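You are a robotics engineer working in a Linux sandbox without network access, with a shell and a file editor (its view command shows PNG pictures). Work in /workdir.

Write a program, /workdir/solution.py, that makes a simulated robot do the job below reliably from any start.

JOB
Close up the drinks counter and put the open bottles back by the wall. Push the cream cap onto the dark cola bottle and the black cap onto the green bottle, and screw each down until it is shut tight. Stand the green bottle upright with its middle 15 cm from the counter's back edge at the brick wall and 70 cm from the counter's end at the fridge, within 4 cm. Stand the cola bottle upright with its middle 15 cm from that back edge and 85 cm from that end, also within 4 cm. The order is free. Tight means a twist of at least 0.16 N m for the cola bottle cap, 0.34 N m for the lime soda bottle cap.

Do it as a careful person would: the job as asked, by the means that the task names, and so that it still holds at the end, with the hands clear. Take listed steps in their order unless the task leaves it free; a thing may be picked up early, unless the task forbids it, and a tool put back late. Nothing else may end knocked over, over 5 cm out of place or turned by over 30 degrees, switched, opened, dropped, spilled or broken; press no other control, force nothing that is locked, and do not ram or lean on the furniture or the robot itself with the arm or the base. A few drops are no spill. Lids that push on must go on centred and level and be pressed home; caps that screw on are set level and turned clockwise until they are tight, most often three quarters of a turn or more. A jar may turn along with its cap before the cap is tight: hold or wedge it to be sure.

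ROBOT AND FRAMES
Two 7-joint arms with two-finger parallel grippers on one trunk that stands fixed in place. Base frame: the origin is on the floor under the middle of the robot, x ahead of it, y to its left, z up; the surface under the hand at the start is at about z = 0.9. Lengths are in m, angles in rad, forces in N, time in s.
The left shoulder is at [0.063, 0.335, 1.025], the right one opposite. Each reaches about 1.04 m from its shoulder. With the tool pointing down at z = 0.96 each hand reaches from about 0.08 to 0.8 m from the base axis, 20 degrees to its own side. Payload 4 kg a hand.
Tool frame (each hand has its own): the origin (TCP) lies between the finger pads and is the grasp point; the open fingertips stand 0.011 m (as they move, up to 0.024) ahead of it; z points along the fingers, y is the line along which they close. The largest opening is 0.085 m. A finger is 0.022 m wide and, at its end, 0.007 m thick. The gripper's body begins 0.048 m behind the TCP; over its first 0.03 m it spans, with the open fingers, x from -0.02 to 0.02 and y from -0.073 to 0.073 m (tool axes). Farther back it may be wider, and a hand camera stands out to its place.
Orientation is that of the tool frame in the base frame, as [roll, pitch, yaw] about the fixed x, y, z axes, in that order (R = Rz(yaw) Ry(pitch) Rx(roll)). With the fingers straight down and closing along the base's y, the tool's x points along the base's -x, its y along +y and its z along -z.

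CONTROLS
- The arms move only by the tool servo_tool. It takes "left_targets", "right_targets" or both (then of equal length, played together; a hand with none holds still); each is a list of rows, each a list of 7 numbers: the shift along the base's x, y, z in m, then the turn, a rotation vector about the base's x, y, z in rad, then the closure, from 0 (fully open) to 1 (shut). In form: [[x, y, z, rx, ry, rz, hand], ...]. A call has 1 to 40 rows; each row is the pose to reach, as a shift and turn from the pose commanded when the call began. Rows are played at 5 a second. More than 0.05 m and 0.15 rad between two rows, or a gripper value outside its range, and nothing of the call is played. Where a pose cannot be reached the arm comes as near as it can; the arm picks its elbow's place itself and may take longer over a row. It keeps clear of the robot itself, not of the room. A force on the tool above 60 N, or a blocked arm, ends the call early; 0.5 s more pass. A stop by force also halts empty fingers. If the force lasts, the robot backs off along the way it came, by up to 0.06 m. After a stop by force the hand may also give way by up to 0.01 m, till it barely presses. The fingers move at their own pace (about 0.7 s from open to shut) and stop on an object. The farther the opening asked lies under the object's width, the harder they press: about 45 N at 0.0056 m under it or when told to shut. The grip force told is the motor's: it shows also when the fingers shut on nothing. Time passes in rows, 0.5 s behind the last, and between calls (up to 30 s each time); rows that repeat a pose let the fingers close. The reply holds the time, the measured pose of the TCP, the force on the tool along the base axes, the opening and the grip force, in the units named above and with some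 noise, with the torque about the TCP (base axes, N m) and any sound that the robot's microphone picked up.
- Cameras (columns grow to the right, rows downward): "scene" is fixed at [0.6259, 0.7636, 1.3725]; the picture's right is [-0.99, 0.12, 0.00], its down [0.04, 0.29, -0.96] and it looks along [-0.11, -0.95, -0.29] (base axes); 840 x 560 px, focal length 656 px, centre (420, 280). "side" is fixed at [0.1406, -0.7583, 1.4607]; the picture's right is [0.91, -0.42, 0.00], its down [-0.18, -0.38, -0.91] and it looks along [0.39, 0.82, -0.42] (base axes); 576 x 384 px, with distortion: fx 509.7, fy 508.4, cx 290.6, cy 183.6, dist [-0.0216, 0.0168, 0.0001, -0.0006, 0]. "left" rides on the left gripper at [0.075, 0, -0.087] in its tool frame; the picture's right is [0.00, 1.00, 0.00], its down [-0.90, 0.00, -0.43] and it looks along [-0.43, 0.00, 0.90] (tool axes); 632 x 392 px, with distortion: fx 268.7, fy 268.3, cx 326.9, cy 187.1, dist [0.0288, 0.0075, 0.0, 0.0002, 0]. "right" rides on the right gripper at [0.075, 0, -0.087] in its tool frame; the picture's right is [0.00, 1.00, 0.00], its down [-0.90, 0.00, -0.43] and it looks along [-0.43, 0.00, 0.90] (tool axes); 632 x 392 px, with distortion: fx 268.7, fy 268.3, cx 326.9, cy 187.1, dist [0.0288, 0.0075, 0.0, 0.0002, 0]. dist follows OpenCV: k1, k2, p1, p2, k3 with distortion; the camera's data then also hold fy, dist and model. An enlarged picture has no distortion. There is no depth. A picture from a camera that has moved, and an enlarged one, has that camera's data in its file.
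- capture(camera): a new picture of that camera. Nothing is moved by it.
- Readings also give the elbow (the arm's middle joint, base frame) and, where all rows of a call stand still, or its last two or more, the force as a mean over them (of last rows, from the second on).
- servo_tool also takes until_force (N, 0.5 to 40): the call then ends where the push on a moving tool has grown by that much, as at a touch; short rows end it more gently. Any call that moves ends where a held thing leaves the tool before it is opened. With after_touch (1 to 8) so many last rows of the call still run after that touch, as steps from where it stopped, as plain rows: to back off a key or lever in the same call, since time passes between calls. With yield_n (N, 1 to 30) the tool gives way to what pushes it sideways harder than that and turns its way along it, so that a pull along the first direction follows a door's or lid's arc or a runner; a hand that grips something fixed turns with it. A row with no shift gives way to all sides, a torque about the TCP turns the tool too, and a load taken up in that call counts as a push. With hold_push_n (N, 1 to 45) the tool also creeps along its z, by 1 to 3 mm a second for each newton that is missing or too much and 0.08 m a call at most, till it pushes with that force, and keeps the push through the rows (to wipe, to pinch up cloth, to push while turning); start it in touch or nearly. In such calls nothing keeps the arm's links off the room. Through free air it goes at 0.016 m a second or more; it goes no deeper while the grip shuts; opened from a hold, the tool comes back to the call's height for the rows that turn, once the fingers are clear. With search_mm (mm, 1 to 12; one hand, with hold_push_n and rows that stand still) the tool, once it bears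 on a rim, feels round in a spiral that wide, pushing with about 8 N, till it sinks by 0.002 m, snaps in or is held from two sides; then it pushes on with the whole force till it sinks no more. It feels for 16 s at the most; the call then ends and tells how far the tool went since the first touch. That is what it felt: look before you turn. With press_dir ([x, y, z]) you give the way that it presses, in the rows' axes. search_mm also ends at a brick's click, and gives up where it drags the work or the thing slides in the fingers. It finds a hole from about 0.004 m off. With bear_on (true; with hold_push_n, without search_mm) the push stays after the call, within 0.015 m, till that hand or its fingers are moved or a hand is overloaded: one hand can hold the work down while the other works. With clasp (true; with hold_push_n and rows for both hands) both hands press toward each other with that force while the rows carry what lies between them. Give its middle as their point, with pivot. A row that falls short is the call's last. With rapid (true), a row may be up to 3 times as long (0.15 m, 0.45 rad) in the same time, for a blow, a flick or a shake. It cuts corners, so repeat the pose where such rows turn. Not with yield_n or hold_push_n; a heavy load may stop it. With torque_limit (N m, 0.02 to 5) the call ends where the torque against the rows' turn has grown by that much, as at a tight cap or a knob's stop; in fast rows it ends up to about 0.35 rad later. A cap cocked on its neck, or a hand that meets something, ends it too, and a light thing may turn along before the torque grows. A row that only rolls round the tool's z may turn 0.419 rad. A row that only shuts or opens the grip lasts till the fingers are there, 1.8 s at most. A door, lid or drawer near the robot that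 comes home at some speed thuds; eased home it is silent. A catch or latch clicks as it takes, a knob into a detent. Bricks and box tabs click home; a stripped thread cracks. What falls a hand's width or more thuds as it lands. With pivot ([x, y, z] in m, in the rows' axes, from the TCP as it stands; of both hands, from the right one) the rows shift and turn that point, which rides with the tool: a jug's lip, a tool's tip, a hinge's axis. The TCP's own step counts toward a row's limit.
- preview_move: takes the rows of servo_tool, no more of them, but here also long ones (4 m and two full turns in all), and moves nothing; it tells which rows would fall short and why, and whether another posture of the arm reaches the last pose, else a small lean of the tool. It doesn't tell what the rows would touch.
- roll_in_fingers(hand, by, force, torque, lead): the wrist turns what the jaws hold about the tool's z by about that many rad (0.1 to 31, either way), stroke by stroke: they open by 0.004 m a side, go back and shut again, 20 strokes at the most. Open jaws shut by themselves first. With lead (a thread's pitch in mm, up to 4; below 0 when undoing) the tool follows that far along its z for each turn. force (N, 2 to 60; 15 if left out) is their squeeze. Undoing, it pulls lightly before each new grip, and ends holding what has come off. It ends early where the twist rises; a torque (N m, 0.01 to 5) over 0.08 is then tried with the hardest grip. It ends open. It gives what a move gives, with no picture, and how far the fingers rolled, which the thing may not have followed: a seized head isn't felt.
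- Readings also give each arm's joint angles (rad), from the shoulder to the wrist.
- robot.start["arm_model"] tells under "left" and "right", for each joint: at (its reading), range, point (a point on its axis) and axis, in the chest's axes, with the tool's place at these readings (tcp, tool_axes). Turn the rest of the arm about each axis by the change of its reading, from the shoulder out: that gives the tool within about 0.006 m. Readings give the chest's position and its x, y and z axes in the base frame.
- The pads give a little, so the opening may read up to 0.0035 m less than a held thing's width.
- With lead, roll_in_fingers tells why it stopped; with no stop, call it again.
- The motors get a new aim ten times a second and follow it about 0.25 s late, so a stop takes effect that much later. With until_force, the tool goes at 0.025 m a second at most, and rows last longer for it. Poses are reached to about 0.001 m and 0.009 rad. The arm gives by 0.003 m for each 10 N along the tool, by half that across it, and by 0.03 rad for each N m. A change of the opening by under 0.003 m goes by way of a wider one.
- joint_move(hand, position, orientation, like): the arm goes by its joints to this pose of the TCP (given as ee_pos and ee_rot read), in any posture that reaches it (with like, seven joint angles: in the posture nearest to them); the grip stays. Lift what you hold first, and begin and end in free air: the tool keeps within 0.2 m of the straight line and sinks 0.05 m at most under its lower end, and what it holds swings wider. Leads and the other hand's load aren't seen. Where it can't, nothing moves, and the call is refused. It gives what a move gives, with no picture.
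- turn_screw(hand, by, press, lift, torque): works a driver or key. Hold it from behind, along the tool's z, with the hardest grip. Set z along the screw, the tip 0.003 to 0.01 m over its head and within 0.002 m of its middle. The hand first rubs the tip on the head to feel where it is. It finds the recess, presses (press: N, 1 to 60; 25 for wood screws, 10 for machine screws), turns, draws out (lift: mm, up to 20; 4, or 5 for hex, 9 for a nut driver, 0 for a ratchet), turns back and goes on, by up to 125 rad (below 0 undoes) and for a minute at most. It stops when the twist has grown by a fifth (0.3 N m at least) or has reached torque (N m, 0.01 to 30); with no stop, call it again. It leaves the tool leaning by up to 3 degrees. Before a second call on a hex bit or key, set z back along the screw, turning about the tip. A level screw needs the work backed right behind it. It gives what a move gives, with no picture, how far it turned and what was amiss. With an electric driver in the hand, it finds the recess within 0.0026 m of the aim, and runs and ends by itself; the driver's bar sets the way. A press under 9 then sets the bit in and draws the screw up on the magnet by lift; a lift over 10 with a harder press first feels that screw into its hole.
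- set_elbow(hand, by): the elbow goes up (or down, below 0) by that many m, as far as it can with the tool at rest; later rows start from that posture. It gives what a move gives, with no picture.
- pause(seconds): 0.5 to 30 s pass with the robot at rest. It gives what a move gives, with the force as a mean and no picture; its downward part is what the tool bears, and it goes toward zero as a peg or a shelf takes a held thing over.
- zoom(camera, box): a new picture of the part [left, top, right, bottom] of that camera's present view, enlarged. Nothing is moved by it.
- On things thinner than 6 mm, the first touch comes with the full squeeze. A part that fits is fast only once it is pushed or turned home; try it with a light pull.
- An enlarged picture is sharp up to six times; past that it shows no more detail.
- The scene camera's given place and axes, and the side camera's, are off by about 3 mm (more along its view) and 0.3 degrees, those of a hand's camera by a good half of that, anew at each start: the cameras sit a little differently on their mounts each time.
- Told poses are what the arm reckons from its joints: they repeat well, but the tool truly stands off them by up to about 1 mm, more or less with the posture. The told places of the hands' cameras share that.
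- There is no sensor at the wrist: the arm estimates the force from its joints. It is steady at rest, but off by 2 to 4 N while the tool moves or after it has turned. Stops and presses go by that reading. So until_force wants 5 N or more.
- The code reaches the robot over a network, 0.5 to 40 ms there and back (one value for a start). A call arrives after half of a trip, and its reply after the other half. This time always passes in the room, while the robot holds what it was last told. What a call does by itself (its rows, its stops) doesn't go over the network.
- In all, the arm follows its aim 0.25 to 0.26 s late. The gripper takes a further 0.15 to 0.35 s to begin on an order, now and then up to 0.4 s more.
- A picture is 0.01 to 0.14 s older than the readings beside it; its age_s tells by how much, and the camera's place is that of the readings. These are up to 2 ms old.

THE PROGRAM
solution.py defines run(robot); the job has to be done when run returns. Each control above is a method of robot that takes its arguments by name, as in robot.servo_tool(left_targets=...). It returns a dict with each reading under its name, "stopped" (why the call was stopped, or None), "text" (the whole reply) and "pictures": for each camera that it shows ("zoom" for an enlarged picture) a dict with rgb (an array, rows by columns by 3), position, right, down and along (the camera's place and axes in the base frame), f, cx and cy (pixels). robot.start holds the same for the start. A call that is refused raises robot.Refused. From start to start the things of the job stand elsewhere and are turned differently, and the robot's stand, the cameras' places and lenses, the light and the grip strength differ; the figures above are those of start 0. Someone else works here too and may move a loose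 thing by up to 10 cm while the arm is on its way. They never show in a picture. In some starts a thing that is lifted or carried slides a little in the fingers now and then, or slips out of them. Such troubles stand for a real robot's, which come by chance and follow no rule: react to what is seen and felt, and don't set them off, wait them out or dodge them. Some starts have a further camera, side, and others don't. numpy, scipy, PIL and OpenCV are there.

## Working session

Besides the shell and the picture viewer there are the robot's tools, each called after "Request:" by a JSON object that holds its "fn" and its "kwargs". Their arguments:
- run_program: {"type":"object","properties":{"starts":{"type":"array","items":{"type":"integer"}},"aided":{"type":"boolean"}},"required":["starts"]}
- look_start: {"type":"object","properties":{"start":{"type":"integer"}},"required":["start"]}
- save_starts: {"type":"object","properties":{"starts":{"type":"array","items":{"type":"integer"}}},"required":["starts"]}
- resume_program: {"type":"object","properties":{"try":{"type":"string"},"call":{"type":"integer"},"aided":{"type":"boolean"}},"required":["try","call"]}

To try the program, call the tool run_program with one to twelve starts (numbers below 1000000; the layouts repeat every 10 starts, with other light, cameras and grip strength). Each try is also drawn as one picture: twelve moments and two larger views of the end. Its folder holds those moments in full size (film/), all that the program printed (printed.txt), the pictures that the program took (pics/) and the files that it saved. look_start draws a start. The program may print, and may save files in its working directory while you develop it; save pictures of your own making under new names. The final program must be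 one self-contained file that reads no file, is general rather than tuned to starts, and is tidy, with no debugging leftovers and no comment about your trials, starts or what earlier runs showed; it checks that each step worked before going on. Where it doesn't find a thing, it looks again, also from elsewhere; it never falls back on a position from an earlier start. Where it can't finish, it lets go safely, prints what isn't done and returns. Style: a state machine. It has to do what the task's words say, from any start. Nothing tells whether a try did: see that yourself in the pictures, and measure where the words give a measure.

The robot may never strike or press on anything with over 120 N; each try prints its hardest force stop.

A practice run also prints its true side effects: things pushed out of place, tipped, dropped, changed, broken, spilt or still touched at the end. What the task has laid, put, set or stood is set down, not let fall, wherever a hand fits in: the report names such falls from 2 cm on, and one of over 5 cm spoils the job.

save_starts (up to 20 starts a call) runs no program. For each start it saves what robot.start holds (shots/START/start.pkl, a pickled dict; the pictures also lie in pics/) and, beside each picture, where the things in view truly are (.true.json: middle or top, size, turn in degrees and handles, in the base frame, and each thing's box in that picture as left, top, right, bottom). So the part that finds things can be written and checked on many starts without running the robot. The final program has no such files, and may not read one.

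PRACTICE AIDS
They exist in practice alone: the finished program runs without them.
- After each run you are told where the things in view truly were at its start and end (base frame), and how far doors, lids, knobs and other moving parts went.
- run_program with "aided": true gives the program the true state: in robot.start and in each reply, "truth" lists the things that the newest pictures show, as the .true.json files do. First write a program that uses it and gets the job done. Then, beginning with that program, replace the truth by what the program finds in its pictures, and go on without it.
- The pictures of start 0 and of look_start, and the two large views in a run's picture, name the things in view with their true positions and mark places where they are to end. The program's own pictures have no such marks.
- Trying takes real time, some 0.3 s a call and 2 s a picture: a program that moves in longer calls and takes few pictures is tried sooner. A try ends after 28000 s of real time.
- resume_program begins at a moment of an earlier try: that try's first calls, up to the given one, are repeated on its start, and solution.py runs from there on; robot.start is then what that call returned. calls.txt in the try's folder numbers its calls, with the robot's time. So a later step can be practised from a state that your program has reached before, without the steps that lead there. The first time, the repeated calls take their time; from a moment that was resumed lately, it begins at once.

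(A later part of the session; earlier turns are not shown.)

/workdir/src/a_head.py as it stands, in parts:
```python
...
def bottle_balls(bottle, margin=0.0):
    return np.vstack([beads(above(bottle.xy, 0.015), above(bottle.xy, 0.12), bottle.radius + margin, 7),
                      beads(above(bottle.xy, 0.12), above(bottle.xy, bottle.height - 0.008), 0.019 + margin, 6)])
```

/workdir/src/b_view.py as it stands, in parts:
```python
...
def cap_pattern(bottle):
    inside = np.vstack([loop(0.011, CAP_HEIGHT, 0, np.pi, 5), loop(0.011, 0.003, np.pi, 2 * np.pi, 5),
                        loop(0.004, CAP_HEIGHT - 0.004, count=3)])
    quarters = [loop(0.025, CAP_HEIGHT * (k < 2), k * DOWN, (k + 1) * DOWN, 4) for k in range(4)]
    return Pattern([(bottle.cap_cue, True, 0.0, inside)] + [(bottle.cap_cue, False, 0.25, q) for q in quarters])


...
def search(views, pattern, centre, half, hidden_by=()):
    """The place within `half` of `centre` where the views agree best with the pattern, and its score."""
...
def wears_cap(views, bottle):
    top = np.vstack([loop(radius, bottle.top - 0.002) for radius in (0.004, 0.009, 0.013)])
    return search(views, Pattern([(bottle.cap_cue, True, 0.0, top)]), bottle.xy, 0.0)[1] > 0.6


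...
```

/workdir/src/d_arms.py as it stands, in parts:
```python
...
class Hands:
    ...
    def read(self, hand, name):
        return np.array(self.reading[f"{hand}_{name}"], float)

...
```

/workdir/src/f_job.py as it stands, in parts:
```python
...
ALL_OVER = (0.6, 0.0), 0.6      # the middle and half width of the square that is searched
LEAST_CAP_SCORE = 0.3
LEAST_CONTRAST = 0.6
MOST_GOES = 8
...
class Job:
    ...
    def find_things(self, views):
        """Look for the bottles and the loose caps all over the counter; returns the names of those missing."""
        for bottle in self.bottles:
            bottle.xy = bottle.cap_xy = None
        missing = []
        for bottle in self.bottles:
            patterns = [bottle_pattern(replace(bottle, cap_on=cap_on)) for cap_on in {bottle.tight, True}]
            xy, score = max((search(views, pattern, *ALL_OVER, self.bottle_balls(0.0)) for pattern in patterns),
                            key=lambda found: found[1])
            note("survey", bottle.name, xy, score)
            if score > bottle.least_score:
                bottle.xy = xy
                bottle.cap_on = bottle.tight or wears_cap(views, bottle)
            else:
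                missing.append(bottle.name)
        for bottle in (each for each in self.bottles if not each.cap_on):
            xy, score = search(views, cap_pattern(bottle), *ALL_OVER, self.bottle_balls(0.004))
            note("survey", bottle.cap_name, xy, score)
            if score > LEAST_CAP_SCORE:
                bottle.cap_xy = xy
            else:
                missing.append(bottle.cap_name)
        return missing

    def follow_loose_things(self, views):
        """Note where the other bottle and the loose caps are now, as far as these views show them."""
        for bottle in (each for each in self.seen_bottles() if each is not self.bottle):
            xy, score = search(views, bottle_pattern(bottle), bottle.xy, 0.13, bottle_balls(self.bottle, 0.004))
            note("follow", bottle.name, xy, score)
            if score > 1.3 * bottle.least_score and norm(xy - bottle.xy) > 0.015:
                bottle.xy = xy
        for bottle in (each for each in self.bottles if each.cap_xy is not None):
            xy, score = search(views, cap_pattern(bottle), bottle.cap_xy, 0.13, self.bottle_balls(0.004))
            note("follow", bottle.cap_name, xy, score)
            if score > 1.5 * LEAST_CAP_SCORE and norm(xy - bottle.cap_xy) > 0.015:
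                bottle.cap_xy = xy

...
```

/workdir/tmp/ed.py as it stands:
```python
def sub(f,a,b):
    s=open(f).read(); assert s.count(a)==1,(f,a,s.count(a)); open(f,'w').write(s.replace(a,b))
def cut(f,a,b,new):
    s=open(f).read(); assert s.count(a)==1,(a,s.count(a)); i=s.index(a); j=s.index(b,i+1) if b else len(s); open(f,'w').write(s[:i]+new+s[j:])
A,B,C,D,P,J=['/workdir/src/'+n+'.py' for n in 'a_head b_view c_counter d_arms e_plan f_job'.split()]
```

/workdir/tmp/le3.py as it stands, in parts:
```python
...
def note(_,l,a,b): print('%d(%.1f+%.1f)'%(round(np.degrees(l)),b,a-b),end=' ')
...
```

Request:
{"fn": "run_program", "kwargs": {"starts": [40,41,42,43,44,45,46,47,48,49,53,56], "aided": true}}

```text
start 40: the program ran to its end; ended at 437 s after 210 calls; force stops 0; side effects: none; picture: runs/042_start40/film.png
truly, at the start (base frame, m): cola bottle middle [0.54, 0.111, 0.987], turned 59.0 degrees; lime soda bottle middle [0.599, -0.095, 0.998], turned 37.0 degrees; counter top [0.61, 0.137, 0.9], turned -90.0 degrees; cola bottle cap middle [0.41, 0.09, 0.907], turned -90.0 degrees; lime soda bottle cap middle [0.41, -0.27, 0.907], turned -90.0 degrees; stirrer tub lid middle [0.579, -0.311, 0.904], turned -90.0 degrees
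truly, at the end (base frame, m): cola bottle middle [0.908, 0.021, 0.987], turned -17.0 degrees; lime soda bottle middle [0.906, -0.129, 0.998], turned 45.0 degrees; counter top [0.61, 0.137, 0.9], turned -90.0 degrees; coffee jar lid middle [0.8, 0.335, 1.053], turned -90.0 degrees; mug middle [0.65, 0.35, 0.947], turned -110.0 degrees; stirrer tub lid middle [0.579, -0.311, 0.904], turned -90.0 degrees; coffee jar middle [0.8, 0.335, 0.981], turned -90.0 degrees; cola bottle cap middle [0.908, 0.021, 1.071], turned -172.0 degrees; coffee stirrer middle [0.718, -0.383, 0.958], turned 105.0 degrees; coffee stirrer middle [0.715, -0.392, 0.958], turned 126.0 degrees; coffee stirrer middle [0.71, -0.405, 0.96], turned 160.0 degrees; coffee stirrer middle [0.728, -0.372, 0.958], turned 84.0 degrees; paper cup middle [0.55, 0.48, 0.956], turned -90.0 degrees; coffee stirrer middle [0.714, -0.403, 0.959], turned 136.0 degrees; coffee stirrer middle [0.725, -0.382, 0.956], turned 110.0 degrees; coffee stirrer middle [0.722, -0.389, 0.957], turned 133.0 degrees
truly, parts that move: kettle lid turns from 0 (shut) to 82 (open) degrees: -0 at the start, -0 to -0 on the way, -0 at the end; kettle switch turns from 0 (shut) to 14 (open) degrees: 0 at the start, 0 to 0 on the way, 0 at the end; outlet reset button slides from 0 (shut) to 2 (open) mm: 0 at the start, 0 to 0 on the way, 0 at the end

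start 41: the program ran to its end; ended at 427 s after 201 calls; force stops 0; side effects: none; picture: runs/042_start41/film.png
truly, at the start (base frame, m): cola bottle middle [0.525, 0.186, 0.987], turned -92.0 degrees; lime soda bottle middle [0.496, 0.085, 0.998], turned 103.0 degrees; counter top [0.61, 0.137, 0.9], turned -90.0 degrees; lime soda bottle cap middle [0.41, -0.099, 0.907], turned -90.0 degrees; cola bottle cap middle [0.41, 0.261, 0.907], turned -90.0 degrees; stirrer tub lid middle [0.579, -0.311, 0.904], turned -90.0 degrees; paper cup middle [0.55, 0.48, 0.956], turned -90.0 degrees
truly, at the end (base frame, m): cola bottle middle [0.886, 0.034, 0.987], turned -124.0 degrees; lime soda bottle middle [0.885, -0.108, 0.998], turned 34.0 degrees; counter top [0.61, 0.137, 0.9], turned -90.0 degrees; coffee jar lid middle [0.8, 0.335, 1.053], turned -90.0 degrees; mug middle [0.65, 0.35, 0.947], turned -110.0 degrees; stirrer tub lid middle [0.579, -0.311, 0.904], turned -90.0 degrees; cola bottle cap middle [0.886, 0.034, 1.071], turned -47.0 degrees; coffee jar middle [0.8, 0.335, 0.981], turned -90.0 degrees; coffee stirrer middle [0.718, -0.383, 0.958], turned 105.0 degrees; paper cup middle [0.55, 0.48, 0.956], turned -90.0 degrees; coffee stirrer middle [0.715, -0.392, 0.958], turned 126.0 degrees; coffee stirrer middle [0.71, -0.405, 0.96], turned 160.0 degrees; coffee stirrer middle [0.728, -0.372, 0.958], turned 84.0 degrees; coffee stirrer middle [0.714, -0.403, 0.959], turned 136.0 degrees; coffee stirrer middle [0.725, -0.382, 0.956], turned 110.0 degrees; coffee stirrer middle [0.722, -0.389, 0.957], turned 133.0 degrees
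truly, parts that move: kettle lid turns from 0 (shut) to 82 (open) degrees: -0 at the start, -0 to -0 on the way, -0 at the end; kettle switch turns from 0 (shut) to 14 (open) degrees: 0 at the start, 0 to 0 on the way, 0 at the end; top wide unit drawer slides from 0 (shut) to 685 (open) mm: 0 at the start, 0 to 0 on the way, 0 at the end; second wide unit drawer slides from 0 (shut) to 685 (open) mm: 0 at the start, 0 to 0 on the way, 0 at the end

start 42: the program ran to its end; ended at 431 s after 213 calls; force stops 0; side effects: none; picture: runs/042_start42/film.png
truly, at the start (base frame, m): cola bottle middle [0.285, -0.159, 0.987], turned 67.0 degrees; lime soda bottle middle [0.402, -0.277, 0.998], turned 120.0 degrees; counter top [0.61, 0.087, 0.9], turned -90.0 degrees; cola bottle cap middle [0.328, 0.1, 0.907], turned -90.0 degrees; lime soda bottle cap middle [0.328, -0.26, 0.907], turned -90.0 degrees
truly, at the end (base frame, m): cola bottle middle [0.897, -0.024, 0.987], turned 149.0 degrees; lime soda bottle middle [0.898, -0.174, 0.998], turned -146.0 degrees; counter top [0.61, 0.087, 0.9], turned -90.0 degrees; lime soda bottle cap middle [0.898, -0.174, 1.092], turned -99.0 degrees; paper cup middle [0.55, 0.43, 0.956], turned -90.0 degrees; mug middle [0.65, 0.3, 0.947], turned -110.0 degrees; stirrer tub lid middle [0.579, -0.361, 0.904], turned -90.0 degrees; water bottle cap middle [0.857, -0.374, 1.104], turned -85.0 degrees; cola bottle cap middle [0.897, -0.024, 1.071], turned 34.0 degrees; coffee jar lid middle [0.8, 0.285, 1.053], turned -90.0 degrees; coffee stirrer middle [0.741, -0.412, 0.959], turned 52.0 degrees; coffee stirrer middle [0.74, -0.415, 0.959], turned 58.0 degrees; coffee stirrer middle [0.728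, -0.422, 0.958], turned 84.0 degrees; coffee stirrer middle [0.718, -0.433, 0.958], turned 105.0 degrees; coffee stirrer middle [0.746, -0.417, 0.957], turned 58.0 degrees; coffee stirrer middle [0.736, -0.423, 0.956], turned 93.0 degrees
truly, parts that move: kettle lid turns from 0 (shut) to 82 (open) degrees: -0 at the start, -0 to -0 on the way, -0 at the end; kettle switch turns from 0 (shut) to 14 (open) degrees: 0 at the start, 0 to 0 on the way, 0 at the end

start 43: the program ran to its end; ended at 746 s after 357 calls; force stops 0; side effects: none; picture: runs/042_start43/film.png
truly, at the start (base frame, m): cola bottle middle [0.491, 0.109, 0.987], turned 138.0 degrees; lime soda bottle middle [0.673, 0.061, 0.998], turned 42.0 degrees; counter top [0.66, 0.137, 0.9], turned -90.0 degrees; lime soda bottle cap middle [0.46, -0.094, 0.907], turned -90.0 degrees; cola bottle cap middle [0.46, 0.266, 0.907], turned -90.0 degrees
truly, at the end (base frame, m): cola bottle middle [0.951, 0.03, 0.987], turned 109.0 degrees; lime soda bottle middle [0.951, -0.105, 0.998], turned 56.0 degrees; counter top [0.66, 0.137, 0.9], turned -90.0 degrees; stirrer tub lid middle [0.629, -0.311, 0.904], turned -90.0 degrees; coffee stirrer middle [0.778, -0.372, 0.958], turned 84.0 degrees; coffee stirrer middle [0.768, -0.383, 0.958], turned 105.0 degrees; coffee stirrer middle [0.791, -0.362, 0.959], turned 52.0 degrees; coffee stirrer middle [0.79, -0.365, 0.959], turned 58.0 degrees; coffee stirrer middle [0.765, -0.392, 0.958], turned 126.0 degrees; coffee stirrer middle [0.775, -0.383, 0.956], turned 110.0 degrees; coffee stirrer middle [0.786, -0.373, 0.956], turned 93.0 degrees; coffee stirrer middle [0.772, -0.389, 0.957], turned 133.0 degrees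; coffee stirrer middle [0.792, -0.37, 0.956], turned 45.0 degrees; coffee stirrer middle [0.76, -0.405, 0.96], turned 160.0 degrees; paper cup middle [0.6, 0.48, 0.956], turned -90.0 degrees; coffee stirrer middle [0.796, -0.367, 0.957], turned 58.0 degrees
truly, parts that move: kettle switch turns from 0 (shut) to 14 (open) degrees: 0 at the start, 0 to 0 on the way, 0 at the end; kettle lid turns from 0 (shut) to 82 (open) degrees: -0 at the start, -0 to -0 on the way, -0 at the end
fetch_cap: the right hand was stopped: stopped in row 8 (right hand): the held thing left the tool; the commanded pose is now the measured one
run_down: the black cap is not in the fingers

start 44: the program ran to its end; ended at 415 s after 200 calls; force stops 0; side effects: none; picture: runs/042_start44/film.png
truly, at the start (base frame, m): cola bottle middle [0.366, 0.096, 0.987], turned -27.0 degrees; lime soda bottle middle [0.667, 0.078, 0.998], turned -17.0 degrees; counter top [0.61, 0.087, 0.9], turned -90.0 degrees; lime soda bottle cap middle [0.41, -0.16, 0.907], turned -90.0 degrees; cola bottle cap middle [0.41, 0.2, 0.907], turned -90.0 degrees; paper cup middle [0.55, 0.43, 0.956], turned -90.0 degrees; mug middle [0.65, 0.3, 0.947], turned -110.0 degrees; stirrer tub lid middle [0.579, -0.361, 0.904], turned -90.0 degrees
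truly, at the end (base frame, m): cola bottle middle [0.91, -0.025, 0.987], turned -97.0 degrees; lime soda bottle middle [0.907, -0.166, 0.998], turned -40.0 degrees; counter top [0.61, 0.087, 0.9], turned -90.0 degrees; paper cup middle [0.55, 0.43, 0.956], turned -90.0 degrees; mug middle [0.65, 0.3, 0.947], turned -110.0 degrees; lime soda bottle cap middle [0.907, -0.166, 1.092], turned 75.0 degrees; stirrer tub lid middle [0.579, -0.361, 0.904], turned -90.0 degrees; coffee jar lid middle [0.8, 0.285, 1.053], turned -90.0 degrees; cola bottle cap middle [0.91, -0.025, 1.071], turned -68.0 degrees; coffee stirrer middle [0.741, -0.412, 0.959], turned 52.0 degrees; coffee stirrer middle [0.74, -0.415, 0.959], turned 58.0 degrees; coffee stirrer middle [0.728, -0.422, 0.958], turned 84.0 degrees; water bottle cap middle [0.939, -0.274, 1.104], turned -85.0 degrees; coffee stirrer middle [0.718, -0.433, 0.958], turned 105.0 degrees; coffee stirrer middle [0.746, -0.417, 0.957], turned 58.0 degrees; coffee stirrer middle [0.736, -0.423, 0.956], turned 93.0 degrees
truly, parts that move: outlet test button slides from 0 (shut) to 2 (open) mm: 0 at the start, 0 to 0 on the way, 0 at the end; outlet reset button slides from 0 (shut) to 2 (open) mm: 0 at the start, 0 to 0 on the way, 0 at the end; kettle lid turns from 0 (shut) to 82 (open) degrees: -0 at the start, -0 to -0 on the way, -0 at the end

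start 45: the program ran to its end; ended at 418 s after 200 calls; force stops 0; side effects: none; picture: runs/042_start45/film.png
truly, at the start (base frame, m): cola bottle middle [0.545, -0.027, 0.987], turned -152.0 degrees; lime soda bottle middle [0.397, -0.304, 0.998], turned 64.0 degrees; counter top [0.61, 0.138, 0.9], turned -90.0 degrees; lime soda bottle cap middle [0.329, -0.21, 0.907], turned -90.0 degrees; cola bottle cap middle [0.329, 0.15, 0.907], turned -90.0 degrees; stirrer tub lid middle [0.579, -0.31, 0.904], turned -90.0 degrees
truly, at the end (base frame, m): cola bottle middle [0.905, 0.024, 0.987], turned -154.0 degrees; lime soda bottle middle [0.905, -0.126, 0.998], turned 121.0 degrees; counter top [0.61, 0.138, 0.9], turned -90.0 degrees; coffee jar lid middle [0.8, 0.335, 1.053], turned -90.0 degrees; mug middle [0.65, 0.35, 0.947], turned -110.0 degrees; stirrer tub lid middle [0.579, -0.31, 0.904], turned -90.0 degrees; coffee jar middle [0.8, 0.335, 0.981], turned -90.0 degrees; cola bottle cap middle [0.905, 0.024, 1.071], turned -62.0 degrees; coffee stirrer middle [0.718, -0.383, 0.958], turned 105.0 degrees; coffee stirrer middle [0.715, -0.392, 0.958], turned 126.0 degrees; coffee stirrer middle [0.71, -0.405, 0.96], turned 160.0 degrees; coffee stirrer middle [0.728, -0.371, 0.958], turned 84.0 degrees; paper cup middle [0.55, 0.48, 0.956], turned -90.0 degrees; coffee stirrer middle [0.714, -0.402, 0.959], turned 136.0 degrees; coffee stirrer middle [0.725, -0.382, 0.956], turned 110.0 degrees; coffee stirrer middle [0.722, -0.389, 0.957], turned 133.0 degrees
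truly, parts that move: kettle switch turns from 0 (shut) to 14 (open) degrees: 0 at the start, 0 to 0 on the way, 0 at the end; top wide unit drawer slides from 0 (shut) to 685 (open) mm: 0 at the start, 0 to 0 on the way, 0 at the end; second wide unit drawer slides from 0 (shut) to 685 (open) mm: 0 at the start, 0 to 0 on the way, 0 at the end

start 46: the program ran to its end; ended at 418 s after 199 calls; force stops 0; side effects: none; picture: runs/042_start46/film.png
truly, at the start (base frame, m): cola bottle middle [0.641, 0.153, 0.987], turned -71.0 degrees; lime soda bottle middle [0.408, -0.005, 0.998], turned -56.0 degrees; counter top [0.61, 0.237, 0.9], turned -90.0 degrees; cola bottle cap middle [0.41, 0.196, 0.907], turned -90.0 degrees; lime soda bottle cap middle [0.41, -0.164, 0.907], turned -90.0 degrees; stirrer tub lid middle [0.579, -0.211, 0.904], turned -90.0 degrees
truly, at the end (base frame, m): cola bottle middle [0.889, 0.128, 0.987], turned -77.0 degrees; lime soda bottle middle [0.891, -0.021, 0.998], turned 14.0 degrees; counter top [0.61, 0.237, 0.9], turned -90.0 degrees; stirrer tub lid middle [0.579, -0.211, 0.904], turned -90.0 degrees; cola bottle cap middle [0.889, 0.128, 1.071], turned -19.0 degrees; coffee stirrer middle [0.71, -0.305, 0.96], turned 160.0 degrees; coffee stirrer middle [0.715, -0.292, 0.958], turned 126.0 degrees; coffee stirrer middle [0.714, -0.303, 0.959], turned 136.0 degrees; coffee stirrer middle [0.718, -0.283, 0.958], turned 105.0 degrees; straw dispenser lid middle [0.503, -0.438, 0.914], turned -117.0 degrees; coffee stirrer middle [0.722, -0.289, 0.957], turned 133.0 degrees; coffee stirrer middle [0.72, -0.299, 0.957], turned 144.0 degrees; coffee stirrer middle [0.728, -0.272, 0.958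], turned 84.0 degrees; coffee stirrer middle [0.725, -0.282, 0.956], turned 110.0 degrees; lime soda bottle cap middle [0.891, -0.021, 1.092], turned 94.0 degrees; coffee jar lid middle [0.8, 0.435, 1.053], turned -90.0 degrees
truly, parts that move: front dispenser knob turns from 0 (shut) to 165 (open) degrees: 0 at the start, 0 to 0 on the way, 0 at the end

start 47: the program ran to its end; ended at 505 s after 242 calls; force stops 0; side effects: none; picture: runs/042_start47/film.png
truly, at the start (base frame, m): cola bottle middle [0.394, -0.026, 0.987], turned -146.0 degrees; lime soda bottle middle [0.425, -0.207, 0.998], turned -78.0 degrees; counter top [0.61, 0.137, 0.9], turned -90.0 degrees; cola bottle cap middle [0.362, 0.15, 0.907], turned -90.0 degrees; lime soda bottle cap middle [0.362, -0.21, 0.907], turned -90.0 degrees; stirrer tub lid middle [0.579, -0.311, 0.904], turned -90.0 degrees
truly, at the end (base frame, m): cola bottle middle [0.888, 0.032, 0.987], turned -128.0 degrees; lime soda bottle middle [0.896, -0.119, 0.998], turned 2.0 degrees; counter top [0.61, 0.137, 0.9], turned -90.0 degrees; coffee jar lid middle [0.8, 0.335, 1.053], turned -90.0 degrees; mug middle [0.65, 0.35, 0.947], turned -110.0 degrees; stirrer tub lid middle [0.579, -0.311, 0.904], turned -90.0 degrees; cola bottle cap middle [0.888, 0.032, 1.071], turned -53.0 degrees; coffee jar middle [0.8, 0.335, 0.981], turned -90.0 degrees; coffee stirrer middle [0.718, -0.383, 0.958], turned 105.0 degrees; paper cup middle [0.55, 0.48, 0.956], turned -90.0 degrees; coffee stirrer middle [0.715, -0.392, 0.958], turned 126.0 degrees; coffee stirrer middle [0.71, -0.405, 0.96], turned 160.0 degrees; coffee stirrer middle [0.728, -0.372, 0.958], turned 84.0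 degrees; coffee stirrer middle [0.714, -0.403, 0.959], turned 136.0 degrees; coffee stirrer middle [0.725, -0.382, 0.956], turned 110.0 degrees; coffee stirrer middle [0.722, -0.389, 0.957], turned 133.0 degrees
truly, parts that move: kettle lid turns from 0 (shut) to 82 (open) degrees: -0 at the start, -0 to -0 on the way, -0 at the end; kettle switch turns from 0 (shut) to 14 (open) degrees: 0 at the start, 0 to 0 on the way, 0 at the end; second wide unit drawer slides from 0 (shut) to 685 (open) mm: 0 at the start, 0 to 0 on the way, 0 at the end

start 48: the program ran to its end; ended at 423 s after 199 calls; force stops 0; side effects: none; picture: runs/042_start48/film.png
truly, at the start (base frame, m): cola bottle middle [0.635, 0.024, 0.987], turned 79.0 degrees; lime soda bottle middle [0.516, -0.025, 0.998], turned 92.0 degrees; counter top [0.61, 0.087, 0.9], turned -90.0 degrees; cola bottle cap middle [0.348, 0.1, 0.907], turned -90.0 degrees; lime soda bottle cap middle [0.348, -0.26, 0.907], turned -90.0 degrees; paper cup middle [0.55, 0.43, 0.956], turned -90.0 degrees; mug middle [0.65, 0.3, 0.947], turned -110.0 degrees; stirrer tub lid middle [0.579, -0.361, 0.904], turned -90.0 degrees
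truly, at the end (base frame, m): cola bottle middle [0.907, -0.017, 0.987], turned 135.0 degrees; lime soda bottle middle [0.902, -0.169, 0.998], turned 93.0 degrees; counter top [0.61, 0.087, 0.9], turned -90.0 degrees; coffee jar lid middle [0.8, 0.285, 1.053], turned -90.0 degrees; mug middle [0.65, 0.3, 0.947], turned -110.0 degrees; coffee jar middle [0.8, 0.285, 0.981], turned -90.0 degrees; stirrer tub lid middle [0.579, -0.361, 0.904], turned -90.0 degrees; paper cup middle [0.55, 0.43, 0.956], turned -90.0 degrees; cola bottle cap middle [0.907, -0.017, 1.071], turned -45.0 degrees; coffee stirrer middle [0.718, -0.433, 0.958], turned 105.0 degrees; coffee stirrer middle [0.728, -0.422, 0.958], turned 84.0 degrees; coffee stirrer middle [0.715, -0.442, 0.958], turned 126.0 degrees; coffee stirrer middle [0.741, -0.412, 0.959], turned 52.0 degrees; coffee stirrer middle [0.74, -0.415, 0.959], turned 58.0 degrees; coffee stirrer middle [0.71, -0.455, 0.96], turned 160.0 degrees; coffee stirrer middle [0.725, -0.432, 0.956], turned 110.0 degrees
truly, parts that move: kettle lid turns from 0 (shut) to 82 (open) degrees: -0 at the start, -0 to -0 on the way, -0 at the end; kettle switch turns from 0 (shut) to 14 (open) degrees: 0 at the start, 0 to 0 on the way, 0 at the end; outlet test button slides from 0 (shut) to 2 (open) mm: 0 at the start, 0 to 0 on the way, 0 at the end; outlet reset button slides from 0 (shut) to 2 (open) mm: 0 at the start, 0 to 0 on the way, 0 at the end

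start 49: the program ran to its end; ended at 419 s after 202 calls; force stops 0; side effects: none; picture: runs/042_start49/film.png
truly, at the start (base frame, m): cola bottle middle [0.518, 0.062, 0.987], turned -165.0 degrees; lime soda bottle middle [0.635, 0.037, 0.998], turned 14.0 degrees; counter top [0.61, 0.187, 0.9], turned -90.0 degrees; cola bottle cap middle [0.41, 0.165, 0.907], turned -90.0 degrees; lime soda bottle cap middle [0.41, -0.195, 0.907], turned -90.0 degrees; stirrer tub lid middle [0.579, -0.261, 0.904], turned -90.0 degrees
truly, at the end (base frame, m): cola bottle middle [0.902, 0.074, 0.987], turned -139.0 degrees; lime soda bottle middle [0.9, -0.076, 0.998], turned 75.0 degrees; counter top [0.61, 0.187, 0.9], turned -90.0 degrees; stirrer tub lid middle [0.579, -0.261, 0.904], turned -90.0 degrees; coffee stirrer middle [0.728, -0.322, 0.958], turned 84.0 degrees; coffee stirrer middle [0.718, -0.333, 0.958], turned 105.0 degrees; coffee stirrer middle [0.741, -0.312, 0.959], turned 52.0 degrees; coffee stirrer middle [0.74, -0.315, 0.959], turned 58.0 degrees; coffee stirrer middle [0.715, -0.342, 0.958], turned 126.0 degrees; coffee stirrer middle [0.725, -0.332, 0.956], turned 110.0 degrees; coffee stirrer middle [0.736, -0.323, 0.956], turned 93.0 degrees; coffee stirrer middle [0.722, -0.339, 0.957], turned 133.0 degrees; coffee stirrer middle [0.71, -0.355, 0.96], turned 160.0 degrees; coffee stirrer middle [0.742, -0.32, 0.956], turned 45.0 degrees; coffee stirrer middle [0.746, -0.317, 0.957], turned 58.0 degrees; coffee stirrer middle [0.714, -0.353, 0.959], turned 136.0 degrees
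truly, parts that move: top wide unit drawer slides from 0 (shut) to 685 (open) mm: 0 at the start, 0 to 0 on the way, 0 at the end; second wide unit drawer slides from 0 (shut) to 685 (open) mm: 0 at the start, 0 to 0 on the way, 0 at the end; kettle lid turns from 0 (shut) to 82 (open) degrees: -0 at the start, -0 to -0 on the way, -0 at the end

start 53: the program ran to its end; ended at 531 s after 249 calls; force stops 0; side effects: none; picture: runs/042_start53/film.png
truly, at the start (base frame, m): cola bottle middle [0.491, 0.109, 0.987], turned 138.0 degrees; lime soda bottle middle [0.673, 0.061, 0.998], turned 42.0 degrees; counter top [0.66, 0.137, 0.9], turned -90.0 degrees; cola bottle cap middle [0.46, 0.266, 0.907], turned -90.0 degrees; lime soda bottle cap middle [0.46, -0.094, 0.907], turned -90.0 degrees
truly, at the end (base frame, m): cola bottle middle [0.953, 0.026, 0.987], turned 107.0 degrees; lime soda bottle middle [0.949, -0.105, 0.998], turned 75.0 degrees; counter top [0.66, 0.137, 0.9], turned -90.0 degrees; stirrer tub lid middle [0.629, -0.311, 0.904], turned -90.0 degrees; coffee stirrer middle [0.778, -0.372, 0.958], turned 84.0 degrees; coffee stirrer middle [0.768, -0.383, 0.958], turned 105.0 degrees; coffee stirrer middle [0.791, -0.362, 0.959], turned 52.0 degrees; coffee stirrer middle [0.79, -0.365, 0.959], turned 58.0 degrees; coffee stirrer middle [0.765, -0.392, 0.958], turned 126.0 degrees; coffee stirrer middle [0.775, -0.383, 0.956], turned 110.0 degrees; coffee stirrer middle [0.786, -0.373, 0.956], turned 93.0 degrees; coffee stirrer middle [0.772, -0.389, 0.957], turned 133.0 degrees; coffee stirrer middle [0.792, -0.37, 0.956], turned 45.0 degrees; paper cup middle [0.6, 0.48, 0.956], turned -90.0 degrees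; coffee stirrer middle [0.76, -0.405, 0.96], turned 160.0 degrees; coffee stirrer middle [0.796, -0.367, 0.957], turned 58.0 degrees
truly, parts that move: top wide unit drawer slides from 0 (shut) to 685 (open) mm: 0 at the start, 0 to 0 on the way, 0 at the end; second wide unit drawer slides from 0 (shut) to 685 (open) mm: 0 at the start, 0 to 0 on the way, 0 at the end; kettle switch turns from 0 (shut) to 14 (open) degrees: 0 at the start, 0 to 0 on the way, 0 at the end; outlet test button slides from 0 (shut) to 2 (open) mm: 0 at the start, 0 to 0 on the way, 0 at the end; kettle lid turns from 0 (shut) to 82 (open) degrees: -0 at the start, -0 to -0 on the way, -0 at the end

start 56: the program ran to its end; ended at 401 s after 193 calls; force stops 0; side effects: none; picture: runs/042_start56/film.png
truly, at the start (base frame, m): cola bottle middle [0.641, 0.153, 0.987], turned -71.0 degrees; lime soda bottle middle [0.408, -0.005, 0.998], turned -56.0 degrees; counter top [0.61, 0.237, 0.9], turned -90.0 degrees; cola bottle cap middle [0.41, 0.196, 0.907], turned -90.0 degrees; lime soda bottle cap middle [0.41, -0.164, 0.907], turned -90.0 degrees; stirrer tub lid middle [0.579, -0.211, 0.904], turned -90.0 degrees
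truly, at the end (base frame, m): cola bottle middle [0.9, 0.135, 0.987], turned -71.0 degrees; lime soda bottle middle [0.907, -0.016, 0.998], turned 30.0 degrees; counter top [0.61, 0.237, 0.9], turned -90.0 degrees; stirrer tub lid middle [0.579, -0.211, 0.904], turned -90.0 degrees; cola bottle cap middle [0.9, 0.135, 1.071], turned -10.0 degrees; coffee stirrer middle [0.71, -0.305, 0.96], turned 160.0 degrees; coffee stirrer middle [0.715, -0.292, 0.958], turned 126.0 degrees; coffee stirrer middle [0.714, -0.303, 0.959], turned 136.0 degrees; coffee stirrer middle [0.718, -0.283, 0.958], turned 105.0 degrees; straw dispenser lid middle [0.503, -0.438, 0.914], turned -117.0 degrees; coffee stirrer middle [0.722, -0.289, 0.957], turned 133.0 degrees; coffee stirrer middle [0.72, -0.299, 0.957], turned 144.0 degrees; coffee stirrer middle [0.728, -0.272, 0.958], turned 84.0 degrees; coffee stirrer middle [0.725, -0.282, 0.956], turned 110.0 degrees; coffee jar lid middle [0.8, 0.435, 1.053], turned -90.0 degrees; coffee stirrer middle [0.725, -0.313, 0.958], turned 175.0 degrees
truly, parts that move: front dispenser knob turns from 0 (shut) to 165 (open) degrees: 0 at the start, 0 to 0 on the way, 0 at the end
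```

```bash
cd /workdir; for d in runs/042_*; do echo "$(basename $d): $(grep '# twist' $d/log.txt | awk '{print $3}' | tr '\n' ' ') | $(grep 'T .* cap' $d/log.txt | grep -v water | sed 's/^ *T //' | awk '{k=$1; sub(/.*, /,""); sub(/\].*/,""); z[k]=$0} END{for(k in z) printf "%s %s ",k,z[k]}')"; done; grep -E "T lime soda bottle cap|# (fallen|cap fit black|sunk|searched|slide|neck green|ring green|survey green|survey black)|PRINT|run_down|set_cap" runs/042_start43/log.txt | sed 's/ M\[[^]]*\]//; s/ el .*//; s/^ *//' | cut -c1-150 | awk '/ring green/{p=1} p' | head -90
```

```text
042_start40: 0.38 0.57 0.445  | lime 1.092 cola 1.071 
042_start41: 0.555 0.53  | lime 1.092 cola 1.071 
042_start42: 0.58 0.36 0.745  | lime 1.092 cola 1.071 
042_start43: 0.915 1.08  | lime 1.092 PRINT       PRINT run_down: the black cap is not in the fingers cola 1.071 
042_start44: 0.485 0.555  | lime 1.092 cola 1.071 
042_start45: 1.01 1.015  | lime 1.092 cola 1.071 
042_start46: 0.835 0.315 0.425  | lime 1.092 cola 1.071 
042_start47: 1.035 0.725  | lime 1.092 cola 1.071 
042_start48: 0.615 0.58  | lime 1.092 cola 1.071 
042_start49: 0.775 0.63  | lime 1.092 cola 1.071 
042_start53: 0.615 1.07  | lime 1.092 cola 1.071 
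042_start56: 0.64 0.395  | lime 1.092 cola 1.071 
# ring green bottle [0.3732 0.0406] 2.4592 ERRmm [0.2 0.6]
# ring green bottle [0.3728 0.0413] 1.7983 ERRmm [-0.2  1.3]
# neck green bottle [0.373  0.0409] [0.     0.0004] ERRmm [0.  0.9]
# cap fit black cap [ 0.4606 -0.0932] 0.8139 ERRmm [0.6 0.8]
# cap fit black cap [ 0.46   -0.0933] 0.8139 ERRmm [0.  0.7]
# cap fit black cap [ 0.46   -0.0932] 0.8094 ERRmm [0.  0.8]
T lime soda bottle cap [0.46, -0.094, 0.908] yaw -90.0 tilt 1
T lime soda bottle cap [0.459, -0.093, 0.943] yaw -89.0 tilt 0
T lime soda bottle cap [0.515, -0.106, 0.907] yaw -129.0 tilt 180
PRINT fetch_cap: the right hand was stopped: stopped in row 8 (right hand): the held thing left the tool; the commanded pose is now the measured one
# survey green bottle [0.3727 0.0418] 0.8994 ERRmm [-0.3  0.8]
# ring green bottle [0.4385 0.0611] 1.0177 ERRmm [ 1.5 -0.9]
# ring green bottle [0.4357 0.0628] 0.9945 ERRmm [-1.3  0.8]
# neck green bottle [0.4371 0.0619] [ 0.0014 -0.0008] ERRmm [ 0.1 -0.1]
206 t=414.9 run_down/grip L [0.4355, 0.0546, 1.1367] F[1.0, 0.5, 2.5] gap 0.0444 0.1N
207 t=416.6 run_down/wind_up/glide/_follow L [0.4371, 0.0617, 1.1061] F[2.0, -0.2, 2.3] gap 0.0444 0.1N
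208 t=418.2 run_down/turn_cap/grip L [0.4369, 0.0618, 1.1062] F[1.8, -1.2, 2.7] gap 0.0248 36.2N
PRINT run_down: the black cap is not in the fingers
# survey green bottle [0.4364 0.0599] 0.8745 ERRmm [-0.6 -2.1]
# survey black cap [ 0.5155 -0.1051] 0.8826 ERRmm [0.5 0.9]
# ring green bottle [0.3978 0.0218] 2.4341 ERRmm [0.8 0.8]
# ring green bottle [0.3972 0.0222] 1.7639 ERRmm [0.2 1.2]
# neck green bottle [0.3975 0.022 ] [0.0002 0.0003] ERRmm [0.5 1. ]
# cap fit black cap [ 0.5166 -0.1049] 0.8139 ERRmm [1.6 1.1]
# fallen black cap [ 0.5154 -0.1045] [ 0.  0. -1.] ERRmm [0.4 1.5]
# cap fit black cap [ 0.5156 -0.1048] 0.8139 ERRmm [0.6 1.2]
T lime soda bottle cap [0.515, -0.105, 0.908] yaw -131.0 tilt 179
T lime soda bottle cap [0.535, -0.16, 0.929] yaw -105.0 tilt 97
T lime soda bottle cap [0.534, -0.16, 0.917] yaw -104.0 tilt 96
T lime soda bottle cap [0.535, -0.151, 0.916] yaw -103.0 tilt 90
# cap fit black cap [ 0.5398 -0.1513] 0.8062 ERRmm [ 4.8 -0.3]
# cap fit black cap [ 0.5385 -0.152 ] 0.719 ERRmm [ 3.5 -1. ]
# fallen black cap [ 0.5353 -0.1504] [ 0.9739 -0.227   0.    ] ERRmm [0.3 0.6]
# cap fit black cap [ 0.5354 -0.1507] 0.7867 ERRmm [0.4 0.3]
T lime soda bottle cap [0.535, -0.151, 0.917] yaw -103.0 tilt 90
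T lime soda bottle cap [0.543, -0.152, 0.929] yaw -116.0 tilt 34
T lime soda bottle cap [0.543, -0.152, 0.916] yaw -116.0 tilt 34
T lime soda bottle cap [0.538, -0.156, 0.907] yaw -119.0 tilt 0
# cap fit black cap [ 0.5393 -0.1554] 0.8139 ERRmm [1.3 0.6]
# fallen black cap [ 0.5385 -0.1546] [0. 0. 1.] ERRmm [0.5 1.4]
# cap fit black cap [ 0.5385 -0.155 ] 0.8139 ERRmm [0.5 1. ]
# cap fit black cap [ 0.5383 -0.1549] 0.8015 ERRmm [0.3 1.1]
T lime soda bottle cap [0.538, -0.155, 0.908] yaw -119.0 tilt 0
T lime soda bottle cap [0.537, -0.156, 0.943] yaw -119.0 tilt 1
T lime soda bottle cap [0.396, 0.022, 1.132] yaw -87.0 tilt 0
306 t=635.5 set_cap/glide/_follow R [0.3986, 0.0213, 1.1401] F[2.9, -0.1, 1.0] gap 0.0312 35.0N
T lime soda bottle cap [0.398, 0.021, 1.123] yaw -87.0 tilt 1
307 t=None set_cap/cap_in_fingers/look
# slide [-0.001  -0.0001 -0.001 ]
308 t=637.9 set_cap/glide/_follow R [0.3968, 0.0219, 1.1271] F[3.4, -0.5, -0.7] gap 0.0312 36.0N
T lime soda bottle cap [0.396, 0.022, 1.11] yaw -87.0 tilt 0
309 t=640.4 set_cap/feel_down R [0.3966, 0.0223, 1.1208] F[-1.1, -1.4, 1.2] gap 0.0312 35.5N
T lime soda bottle cap [0.396, 0.022, 1.103] yaw -87.0 tilt 0
# sunk 0.0002 True
310 t=645.9 set_cap R [0.3975, 0.0203, 1.1125] F[-1.3, -0.5, 0.2] gap 0.0312 35.8N
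T lime soda bottle cap [0.397, 0.02, 1.095] yaw -87.0 tilt 0
# searched 0.0085 True
311 t=647.3 set_cap/release_cap/grip R [0.3974, 0.0203, 1.1125] F[-0.9, -2.1, -0.1] gap 0.0372 0.0N
312 t=648.4 run_down/grip R [0.3974, 0.0202, 1.1125] F[-0.9, -1.9, -0.9] gap 0.0444 0.0N
313 t=649.5 run_down/wind_up/glide/_follow R [0.3977, 0.0221, 1.1053] F[-0.6, 0.2, -0.4] gap 0.0444 0.0N
314 t=651.9 run_down/turn_cap/grip R [0.3978, 0.0217, 1.1057] F[0.2, -1.5, -0.6] gap 0.0312 35.3N
T lime soda bottle cap [0.396, 0.021, 1.095] yaw -87.0 tilt 0
315 t=654.4 run_down/turn_cap R [0.3976, 0.021, 1.105] F[-1.3, -3.7, 6.7] gap 0.0312 35.6N
T lime soda bottle cap [0.396, 0.022, 1.094] yaw -144.0 tilt 0
316 t=656.2 run_down/grip R [0.3976, 0.0209, 1.105] F[0.0, -0.1, -0.5] gap 0.0439 0.0N
T lime soda bottle cap [0.397, 0.021, 1.094] yaw -144.0 tilt 0
317 t=658.7 run_down/wind_up/glide/_follow R [0.3972, 0.0224, 1.1018] F[0.7, -1.9, 1.2] gap 0.0439 0.2N
318 t=659.8 run_down/wind_up/glide/_follow R [0.3974, 0.0226, 1.1062] F[-1.3, 0.0, -0.4] gap 0.0439 0.1N
319 t=661.1 run_down/turn_cap/grip R [0.3976, 0.0224, 1.1064] F[-0.4, -1.9, 0.3] gap 0.0316 10.1N
T lime soda bottle cap [0.396, 0.022, 1.094] yaw -144.0 tilt 0
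320 t=669.7 run_down/turn_cap R [0.3974, 0.022, 1.1026] F[-2.2, -2.1, 1.7] gap 0.0312 9.9N
T lime soda bottle cap [0.396, 0.023, 1.092] yaw 18.0 tilt 1
321 t=671.2 run_down/grip R [0.3974, 0.022, 1.1026] F[-1.8, 0.3, -2.0] gap 0.0449 0.0N
T lime soda bottle cap [0.396, 0.022, 1.092] yaw 19.0 tilt 1
T lime soda bottle cap [0.397, 0.022, 1.092] yaw 19.0 tilt 1
T lime soda bottle cap [0.398, 0.022, 1.092] yaw 20.0 tilt 1
T lime soda bottle cap [0.397, 0.022, 1.092] yaw 1.0 tilt 1
T lime soda bottle cap [0.397, 0.023, 1.092] yaw -2.0 tilt 1
T lime soda bottle cap [0.397, 0.022, 1.092] yaw -2.0 tilt 1
T lime soda bottle cap [0.397, 0.022, 1.092] yaw 2.0 tilt 1
T lime soda bottle cap [0.397, 0.022, 1.092] yaw 2.0 tilt 0
T lime soda bottle cap [0.397, 0.02, 1.096] yaw 4.0 tilt 0
T lime soda bottle cap [0.951, -0.104, 1.097] yaw 76.0 tilt 0
T lime soda bottle cap [0.951, -0.103, 1.097] yaw 76.0 tilt 0
T lime soda bottle cap [0.951, -0.104, 1.092] yaw 76.0 tilt 0
T lime soda bottle cap [0.951, -0.105, 1.092] yaw 76.0 tilt 0
# survey green bottle [ 0.9486 -0.1049] 0.8337 ERRmm [-2.4  0.1]
```

```bash
cd /workdir; python3 - <<'E'
exec(open('/workdir/tmp/ed.py').read())
sub(J,'''                bottle.xy = xy
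                bottle.cap_on = bottle.tight or wears_cap(views, bottle)
            else:
                missing.append(bottle.name)
        for bottle in (each for each in self.bottles if not each.cap_on):
            xy, score = search(views, cap_pattern(bottle), *ALL_OVER, self.bottle_balls(0.004))
            note("survey", bottle.cap_name, xy, score)
            if score > LEAST_CAP_SCORE:
''','''                bottle.xy = xy
            else:
                missing.append(bottle.name)
        for bottle in (each for each in self.bottles if not each.tight):
            xy, score = search(views, cap_pattern(bottle), *ALL_OVER, self.bottle_balls(0.004))
            note("survey", bottle.cap_name, xy, score)
            may_be_on = bottle.cap_handled and bottle.xy is not None and score < SURE_CAP_SCORE
            bottle.cap_on = may_be_on and wears_cap(views, bottle)
            if bottle.cap_on:
                continue
            if score > LEAST_CAP_SCORE:
''')
sub(J,"LEAST_CAP_SCORE = 0.3\n","LEAST_CAP_SCORE, SURE_CAP_SCORE = 0.3, 0.48\n")
sub(J,"score > 1.5 * LEAST_CAP_SCORE","score > SURE_CAP_SCORE")
E
cat runs/0{2,3,4}*/log.txt | grep '^ *|' | sed 's/[0-9.-]\+/N/g' | cut -c1-140 | sort | uniq -c | sort -rn | head -12; for c in black cream; do echo $c; grep -h "# survey $c cap" runs/0{2[5-9],3,4}*/log.txt | sed 's/.*\] \(0\.[0-9]*\).*/\1/' | sort -n | awk '{a[NR]=$1} END{for(i=1;i<=NR;i++) if(i<=24||i==NR||i==int(NR/2)) printf "%.2f ",a[i]; print NR}'; done; for c in green cola; do echo $c; grep -h "# survey $c bottle" runs/0{2[5-9],3,4}*/log.txt | sed 's/.*\] \(0\.[0-9]*\).*/\1/' | sort -n | awk '{a[NR]=$1} END{for(i=1;i<=NR;i++) if(i<=30||i==NR||i==int(NR/2)) printf "%.2f ",a[i]; print NR}'; done; grep -A1 -E "tighten" runs/042_start45/log.txt | sed 's/ el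 .*//; s/^ *//' | cut -c1-150 | head -24
```

```text
     23       | heard: thud
      9       | the right tool went since the first touch: [N, N, N]
      5       | the left tool went since the first touch: [N, N, N]
      1       | right hand out of reach, approached as far as the arm can: row N
      1       | left hand out of reach, approached as far as the arm can: row N (row N: joint N at its end (N is at the shoulder); short by N m and 
black
0.52 0.55 0.59 0.60 0.60 0.60 0.60 0.61 0.61 0.61 0.61 0.61 0.62 0.64 0.64 0.64 0.65 0.65 0.65 0.65 0.65 0.65 0.65 0.65 0.80 0.93 96
cream
0.32 0.32 0.32 0.32 0.32 0.33 0.33 0.34 0.34 0.35 0.41 0.41 0.41 0.42 0.44 0.60 0.62 0.62 0.63 0.64 0.65 0.65 0.65 0.65 0.71 0.81 122
green
0.06 0.06 0.06 0.08 0.08 0.08 0.10 0.10 0.10 0.56 0.66 0.66 0.67 0.67 0.67 0.69 0.70 0.71 0.73 0.74 0.74 0.75 0.75 0.76 0.76 0.77 0.77 0.77 0.78 0.78 0.87 0.92 186
cola
0.21 0.22 0.23 0.23 0.24 0.26 0.29 0.29 0.30 0.31 0.31 0.31 0.31 0.31 0.31 0.31 0.32 0.32 0.32 0.33 0.34 0.34 0.35 0.35 0.35 0.36 0.36 0.36 0.36 0.36 0.46 0.71 186
73 t=156.1 tighten/wind_up/glide/_follow R [0.3975, -0.003, 1.1061] F[-6.7, 0.2, 4.7] M[-0.33, -1.4, -0.11] gap 0.0445 0.0N
74 t=157.6 tighten/turn_cap/grip R [0.3978, -0.003, 1.1063] F[-4.7, -1.7, 5.8] M[-0.04, -1.2, -0.01] gap 0.0311 41.7N
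T lime soda bottle [0.399, -0.004, 0.998] yaw 68.0 tilt 0
--
75 t=160.7 tighten/turn_cap R [0.3984, -0.0027, 1.106] F[-3.5, 0.5, 5.5] M[-0.43, -1.17, 0.03] gap 0.0311 42.1N
STOP stopped in row 9 (right hand): the torque grew by the amount asked; the commanded pose is now the measured one
--
76 t=162.0 tighten R [0.3974, -0.0027, 1.1061] F[-6.0, -0.3, 6.5] M[-0.45, -1.4, 0.89] gap 0.0311 41.2N
T lime soda bottle [0.398, -0.004, 0.998] yaw 66.0 tilt 0
--
77 t=164.0 tighten/felt_twist
78 t=165.3 tighten/grip R [0.3982, -0.0031, 1.106] F[-6.3, 1.0, 5.2] M[-0.57, -1.49, -0.03] gap 0.044 0.0N
T lime soda bottle [0.399, -0.004, 0.998] yaw 68.0 tilt 0
--
79 t=167.3 tighten/felt_twist
T lime soda bottle cap [0.399, -0.004, 1.092] yaw 29.0 tilt 0
--
80 t=168.8 tighten/glide/_follow R [0.3981, -0.0029, 1.1503] F[-6.5, -0.2, 6.2] M[-0.35, -1.38, -0.15] gap 0.044 0.1N
T lime soda bottle cap [0.398, -0.004, 1.092] yaw 29.0 tilt 0
--
165 t=343.8 tighten/wind_up/glide/_follow L [0.4862, 0.0521, 1.0833] F[1.1, 2.4, -0.9] M[-0.12, -0.05, -0.11] gap 0.0445 0.1N
166 t=345.3 tighten/turn_cap/grip L [0.4861, 0.0526, 1.0836] F[0.8, 3.2, 1.9] M[0.04, 0.07, -0.1] gap 0.0311 42.1N
T cola bottle [0.486, 0.052, 0.987] yaw -85.0 tilt 0
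167 t=346.5 tighten/turn_cap L [0.4863, 0.0526, 1.0837] F[0.6, 1.7, -0.6] M[-0.08, 0.01, 0.26] gap 0.0311 41.6N
```

```bash
cd /workdir; grep "# survey cola bottle" runs/0{2[5-9],3,4}*/log.txt | sed 's/runs.//; s/.log.txt: *# survey cola bottle//' | awk '{s=$0; sub(/.*\] 0\./,"0.",s); print s+0, $0}' | sort -n | head -12 | cut -c1-100; echo; grep -h "# approach" runs/0{3,4}*/log.txt | sed 's/ *# approach //; s/\[[^]]*\]//; s/ERRmm.*//' | awk '{k=$1" "$2; if($1=="ring"){print k, $4, $5} else print $1, "body", $3}' | sort -k1,2 -k3n | awk '{k=$1" "$2; n[k]++; if(n[k]<=14) s[k]=s[k]" "$3($4?"/"$4:"")} END{for(k in s) print k, n[k], s[k]}'; grep -h "# ring" runs/0{3,4}*/log.txt | sed 's/ *# ring //; s/\[[^]]*\]//; s/ERRmm.*//' | sort -k1,1 -k3n | awk '{n[$1]++; if(n[$1]<=10) s[$1]=s[$1]" "$3} END{for(k in s) print k,n[k],s[k]}'
```

```text
0.2132 031_start20 [0.2624 0.0073] 0.2132 ERRmm [ 1.4 -5.7]
0.2236 031_start20 [0.262  0.0001] 0.2236 ERRmm [  1.  -12.9]
0.2294 031_start20 [0.2611 0.0017] 0.2294 ERRmm [  0.1 -11.3]
0.2335 031_start20 [0.2625 0.0015] 0.2335 ERRmm [  1.5 -11.5]
0.2443 042_start46 [0.6432 0.1535] 0.2443 ERRmm [2.2 0.5]
0.2623 042_start46 [0.6432 0.1536] 0.2623 ERRmm [2.2 0.6]
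0.2899 042_start56 [0.6398 0.153 ] 0.2899 ERRmm [-1.2  0. ]
0.2899 042_start56 [0.6399 0.1531] 0.2899 ERRmm [-1.1  0.1]
0.3033 039_start26 [0.6416 0.1526] 0.3033 ERRmm [ 0.6 -0.4]
0.3057 039_start26 [0.6421 0.1524] 0.3057 ERRmm [ 1.1 -0.6]
0.3066 031_start26 [0.6419 0.1525] 0.3066 ERRmm [ 0.9 -0.5]
0.3078 040_start27 [0.5297 0.1254] 0.3078 ERRmm [ 0.7 -1.6]

cola body 132  0.39 0.3909 0.3925 0.3926 0.3931 0.3948 0.4152 0.4175 0.4186 0.4204 0.4213 0.4222 0.4226 0.426
ring cola 142  0.0/0.0862 0.0/0.3853 0.0/0.4294 0.0/0.4671 0.0/0.5126 0.0726/0.7347 0.1695/2.3084 0.1718/2.2853 0.1807/2.3536 0.185/2.3598 0.188/2.2916 0.1946/2.2787 0.195/2.4602 0.1974/2.2857
green body 122  0.3523 0.4984 0.6558 0.6558 0.6558 0.6558 0.6591 0.6631 0.6633 0.6633 0.6633 0.6633 0.6633 0.6633
ring green 127  0.0/0.3032 0.0/0.3763 0.0/0.4118 0.2745/1.0123 0.287/0.8107 0.4547/0.6215 0.4781/2.3501 0.4812/2.2168 0.4948/2.2513 0.4949/2.0803 0.4981/2.1495 0.5045/2.25 0.5056/2.2519 0.5062/2.2552
cola 104  2.0904 2.1119 2.1136 2.1201 2.1299 2.1474 2.1508 2.1526 2.1573 2.1622
green 104  0.9945 1.0177 1.1712 1.1749 1.1833 1.1955 1.1995 1.2003 1.2023 1.2026
```

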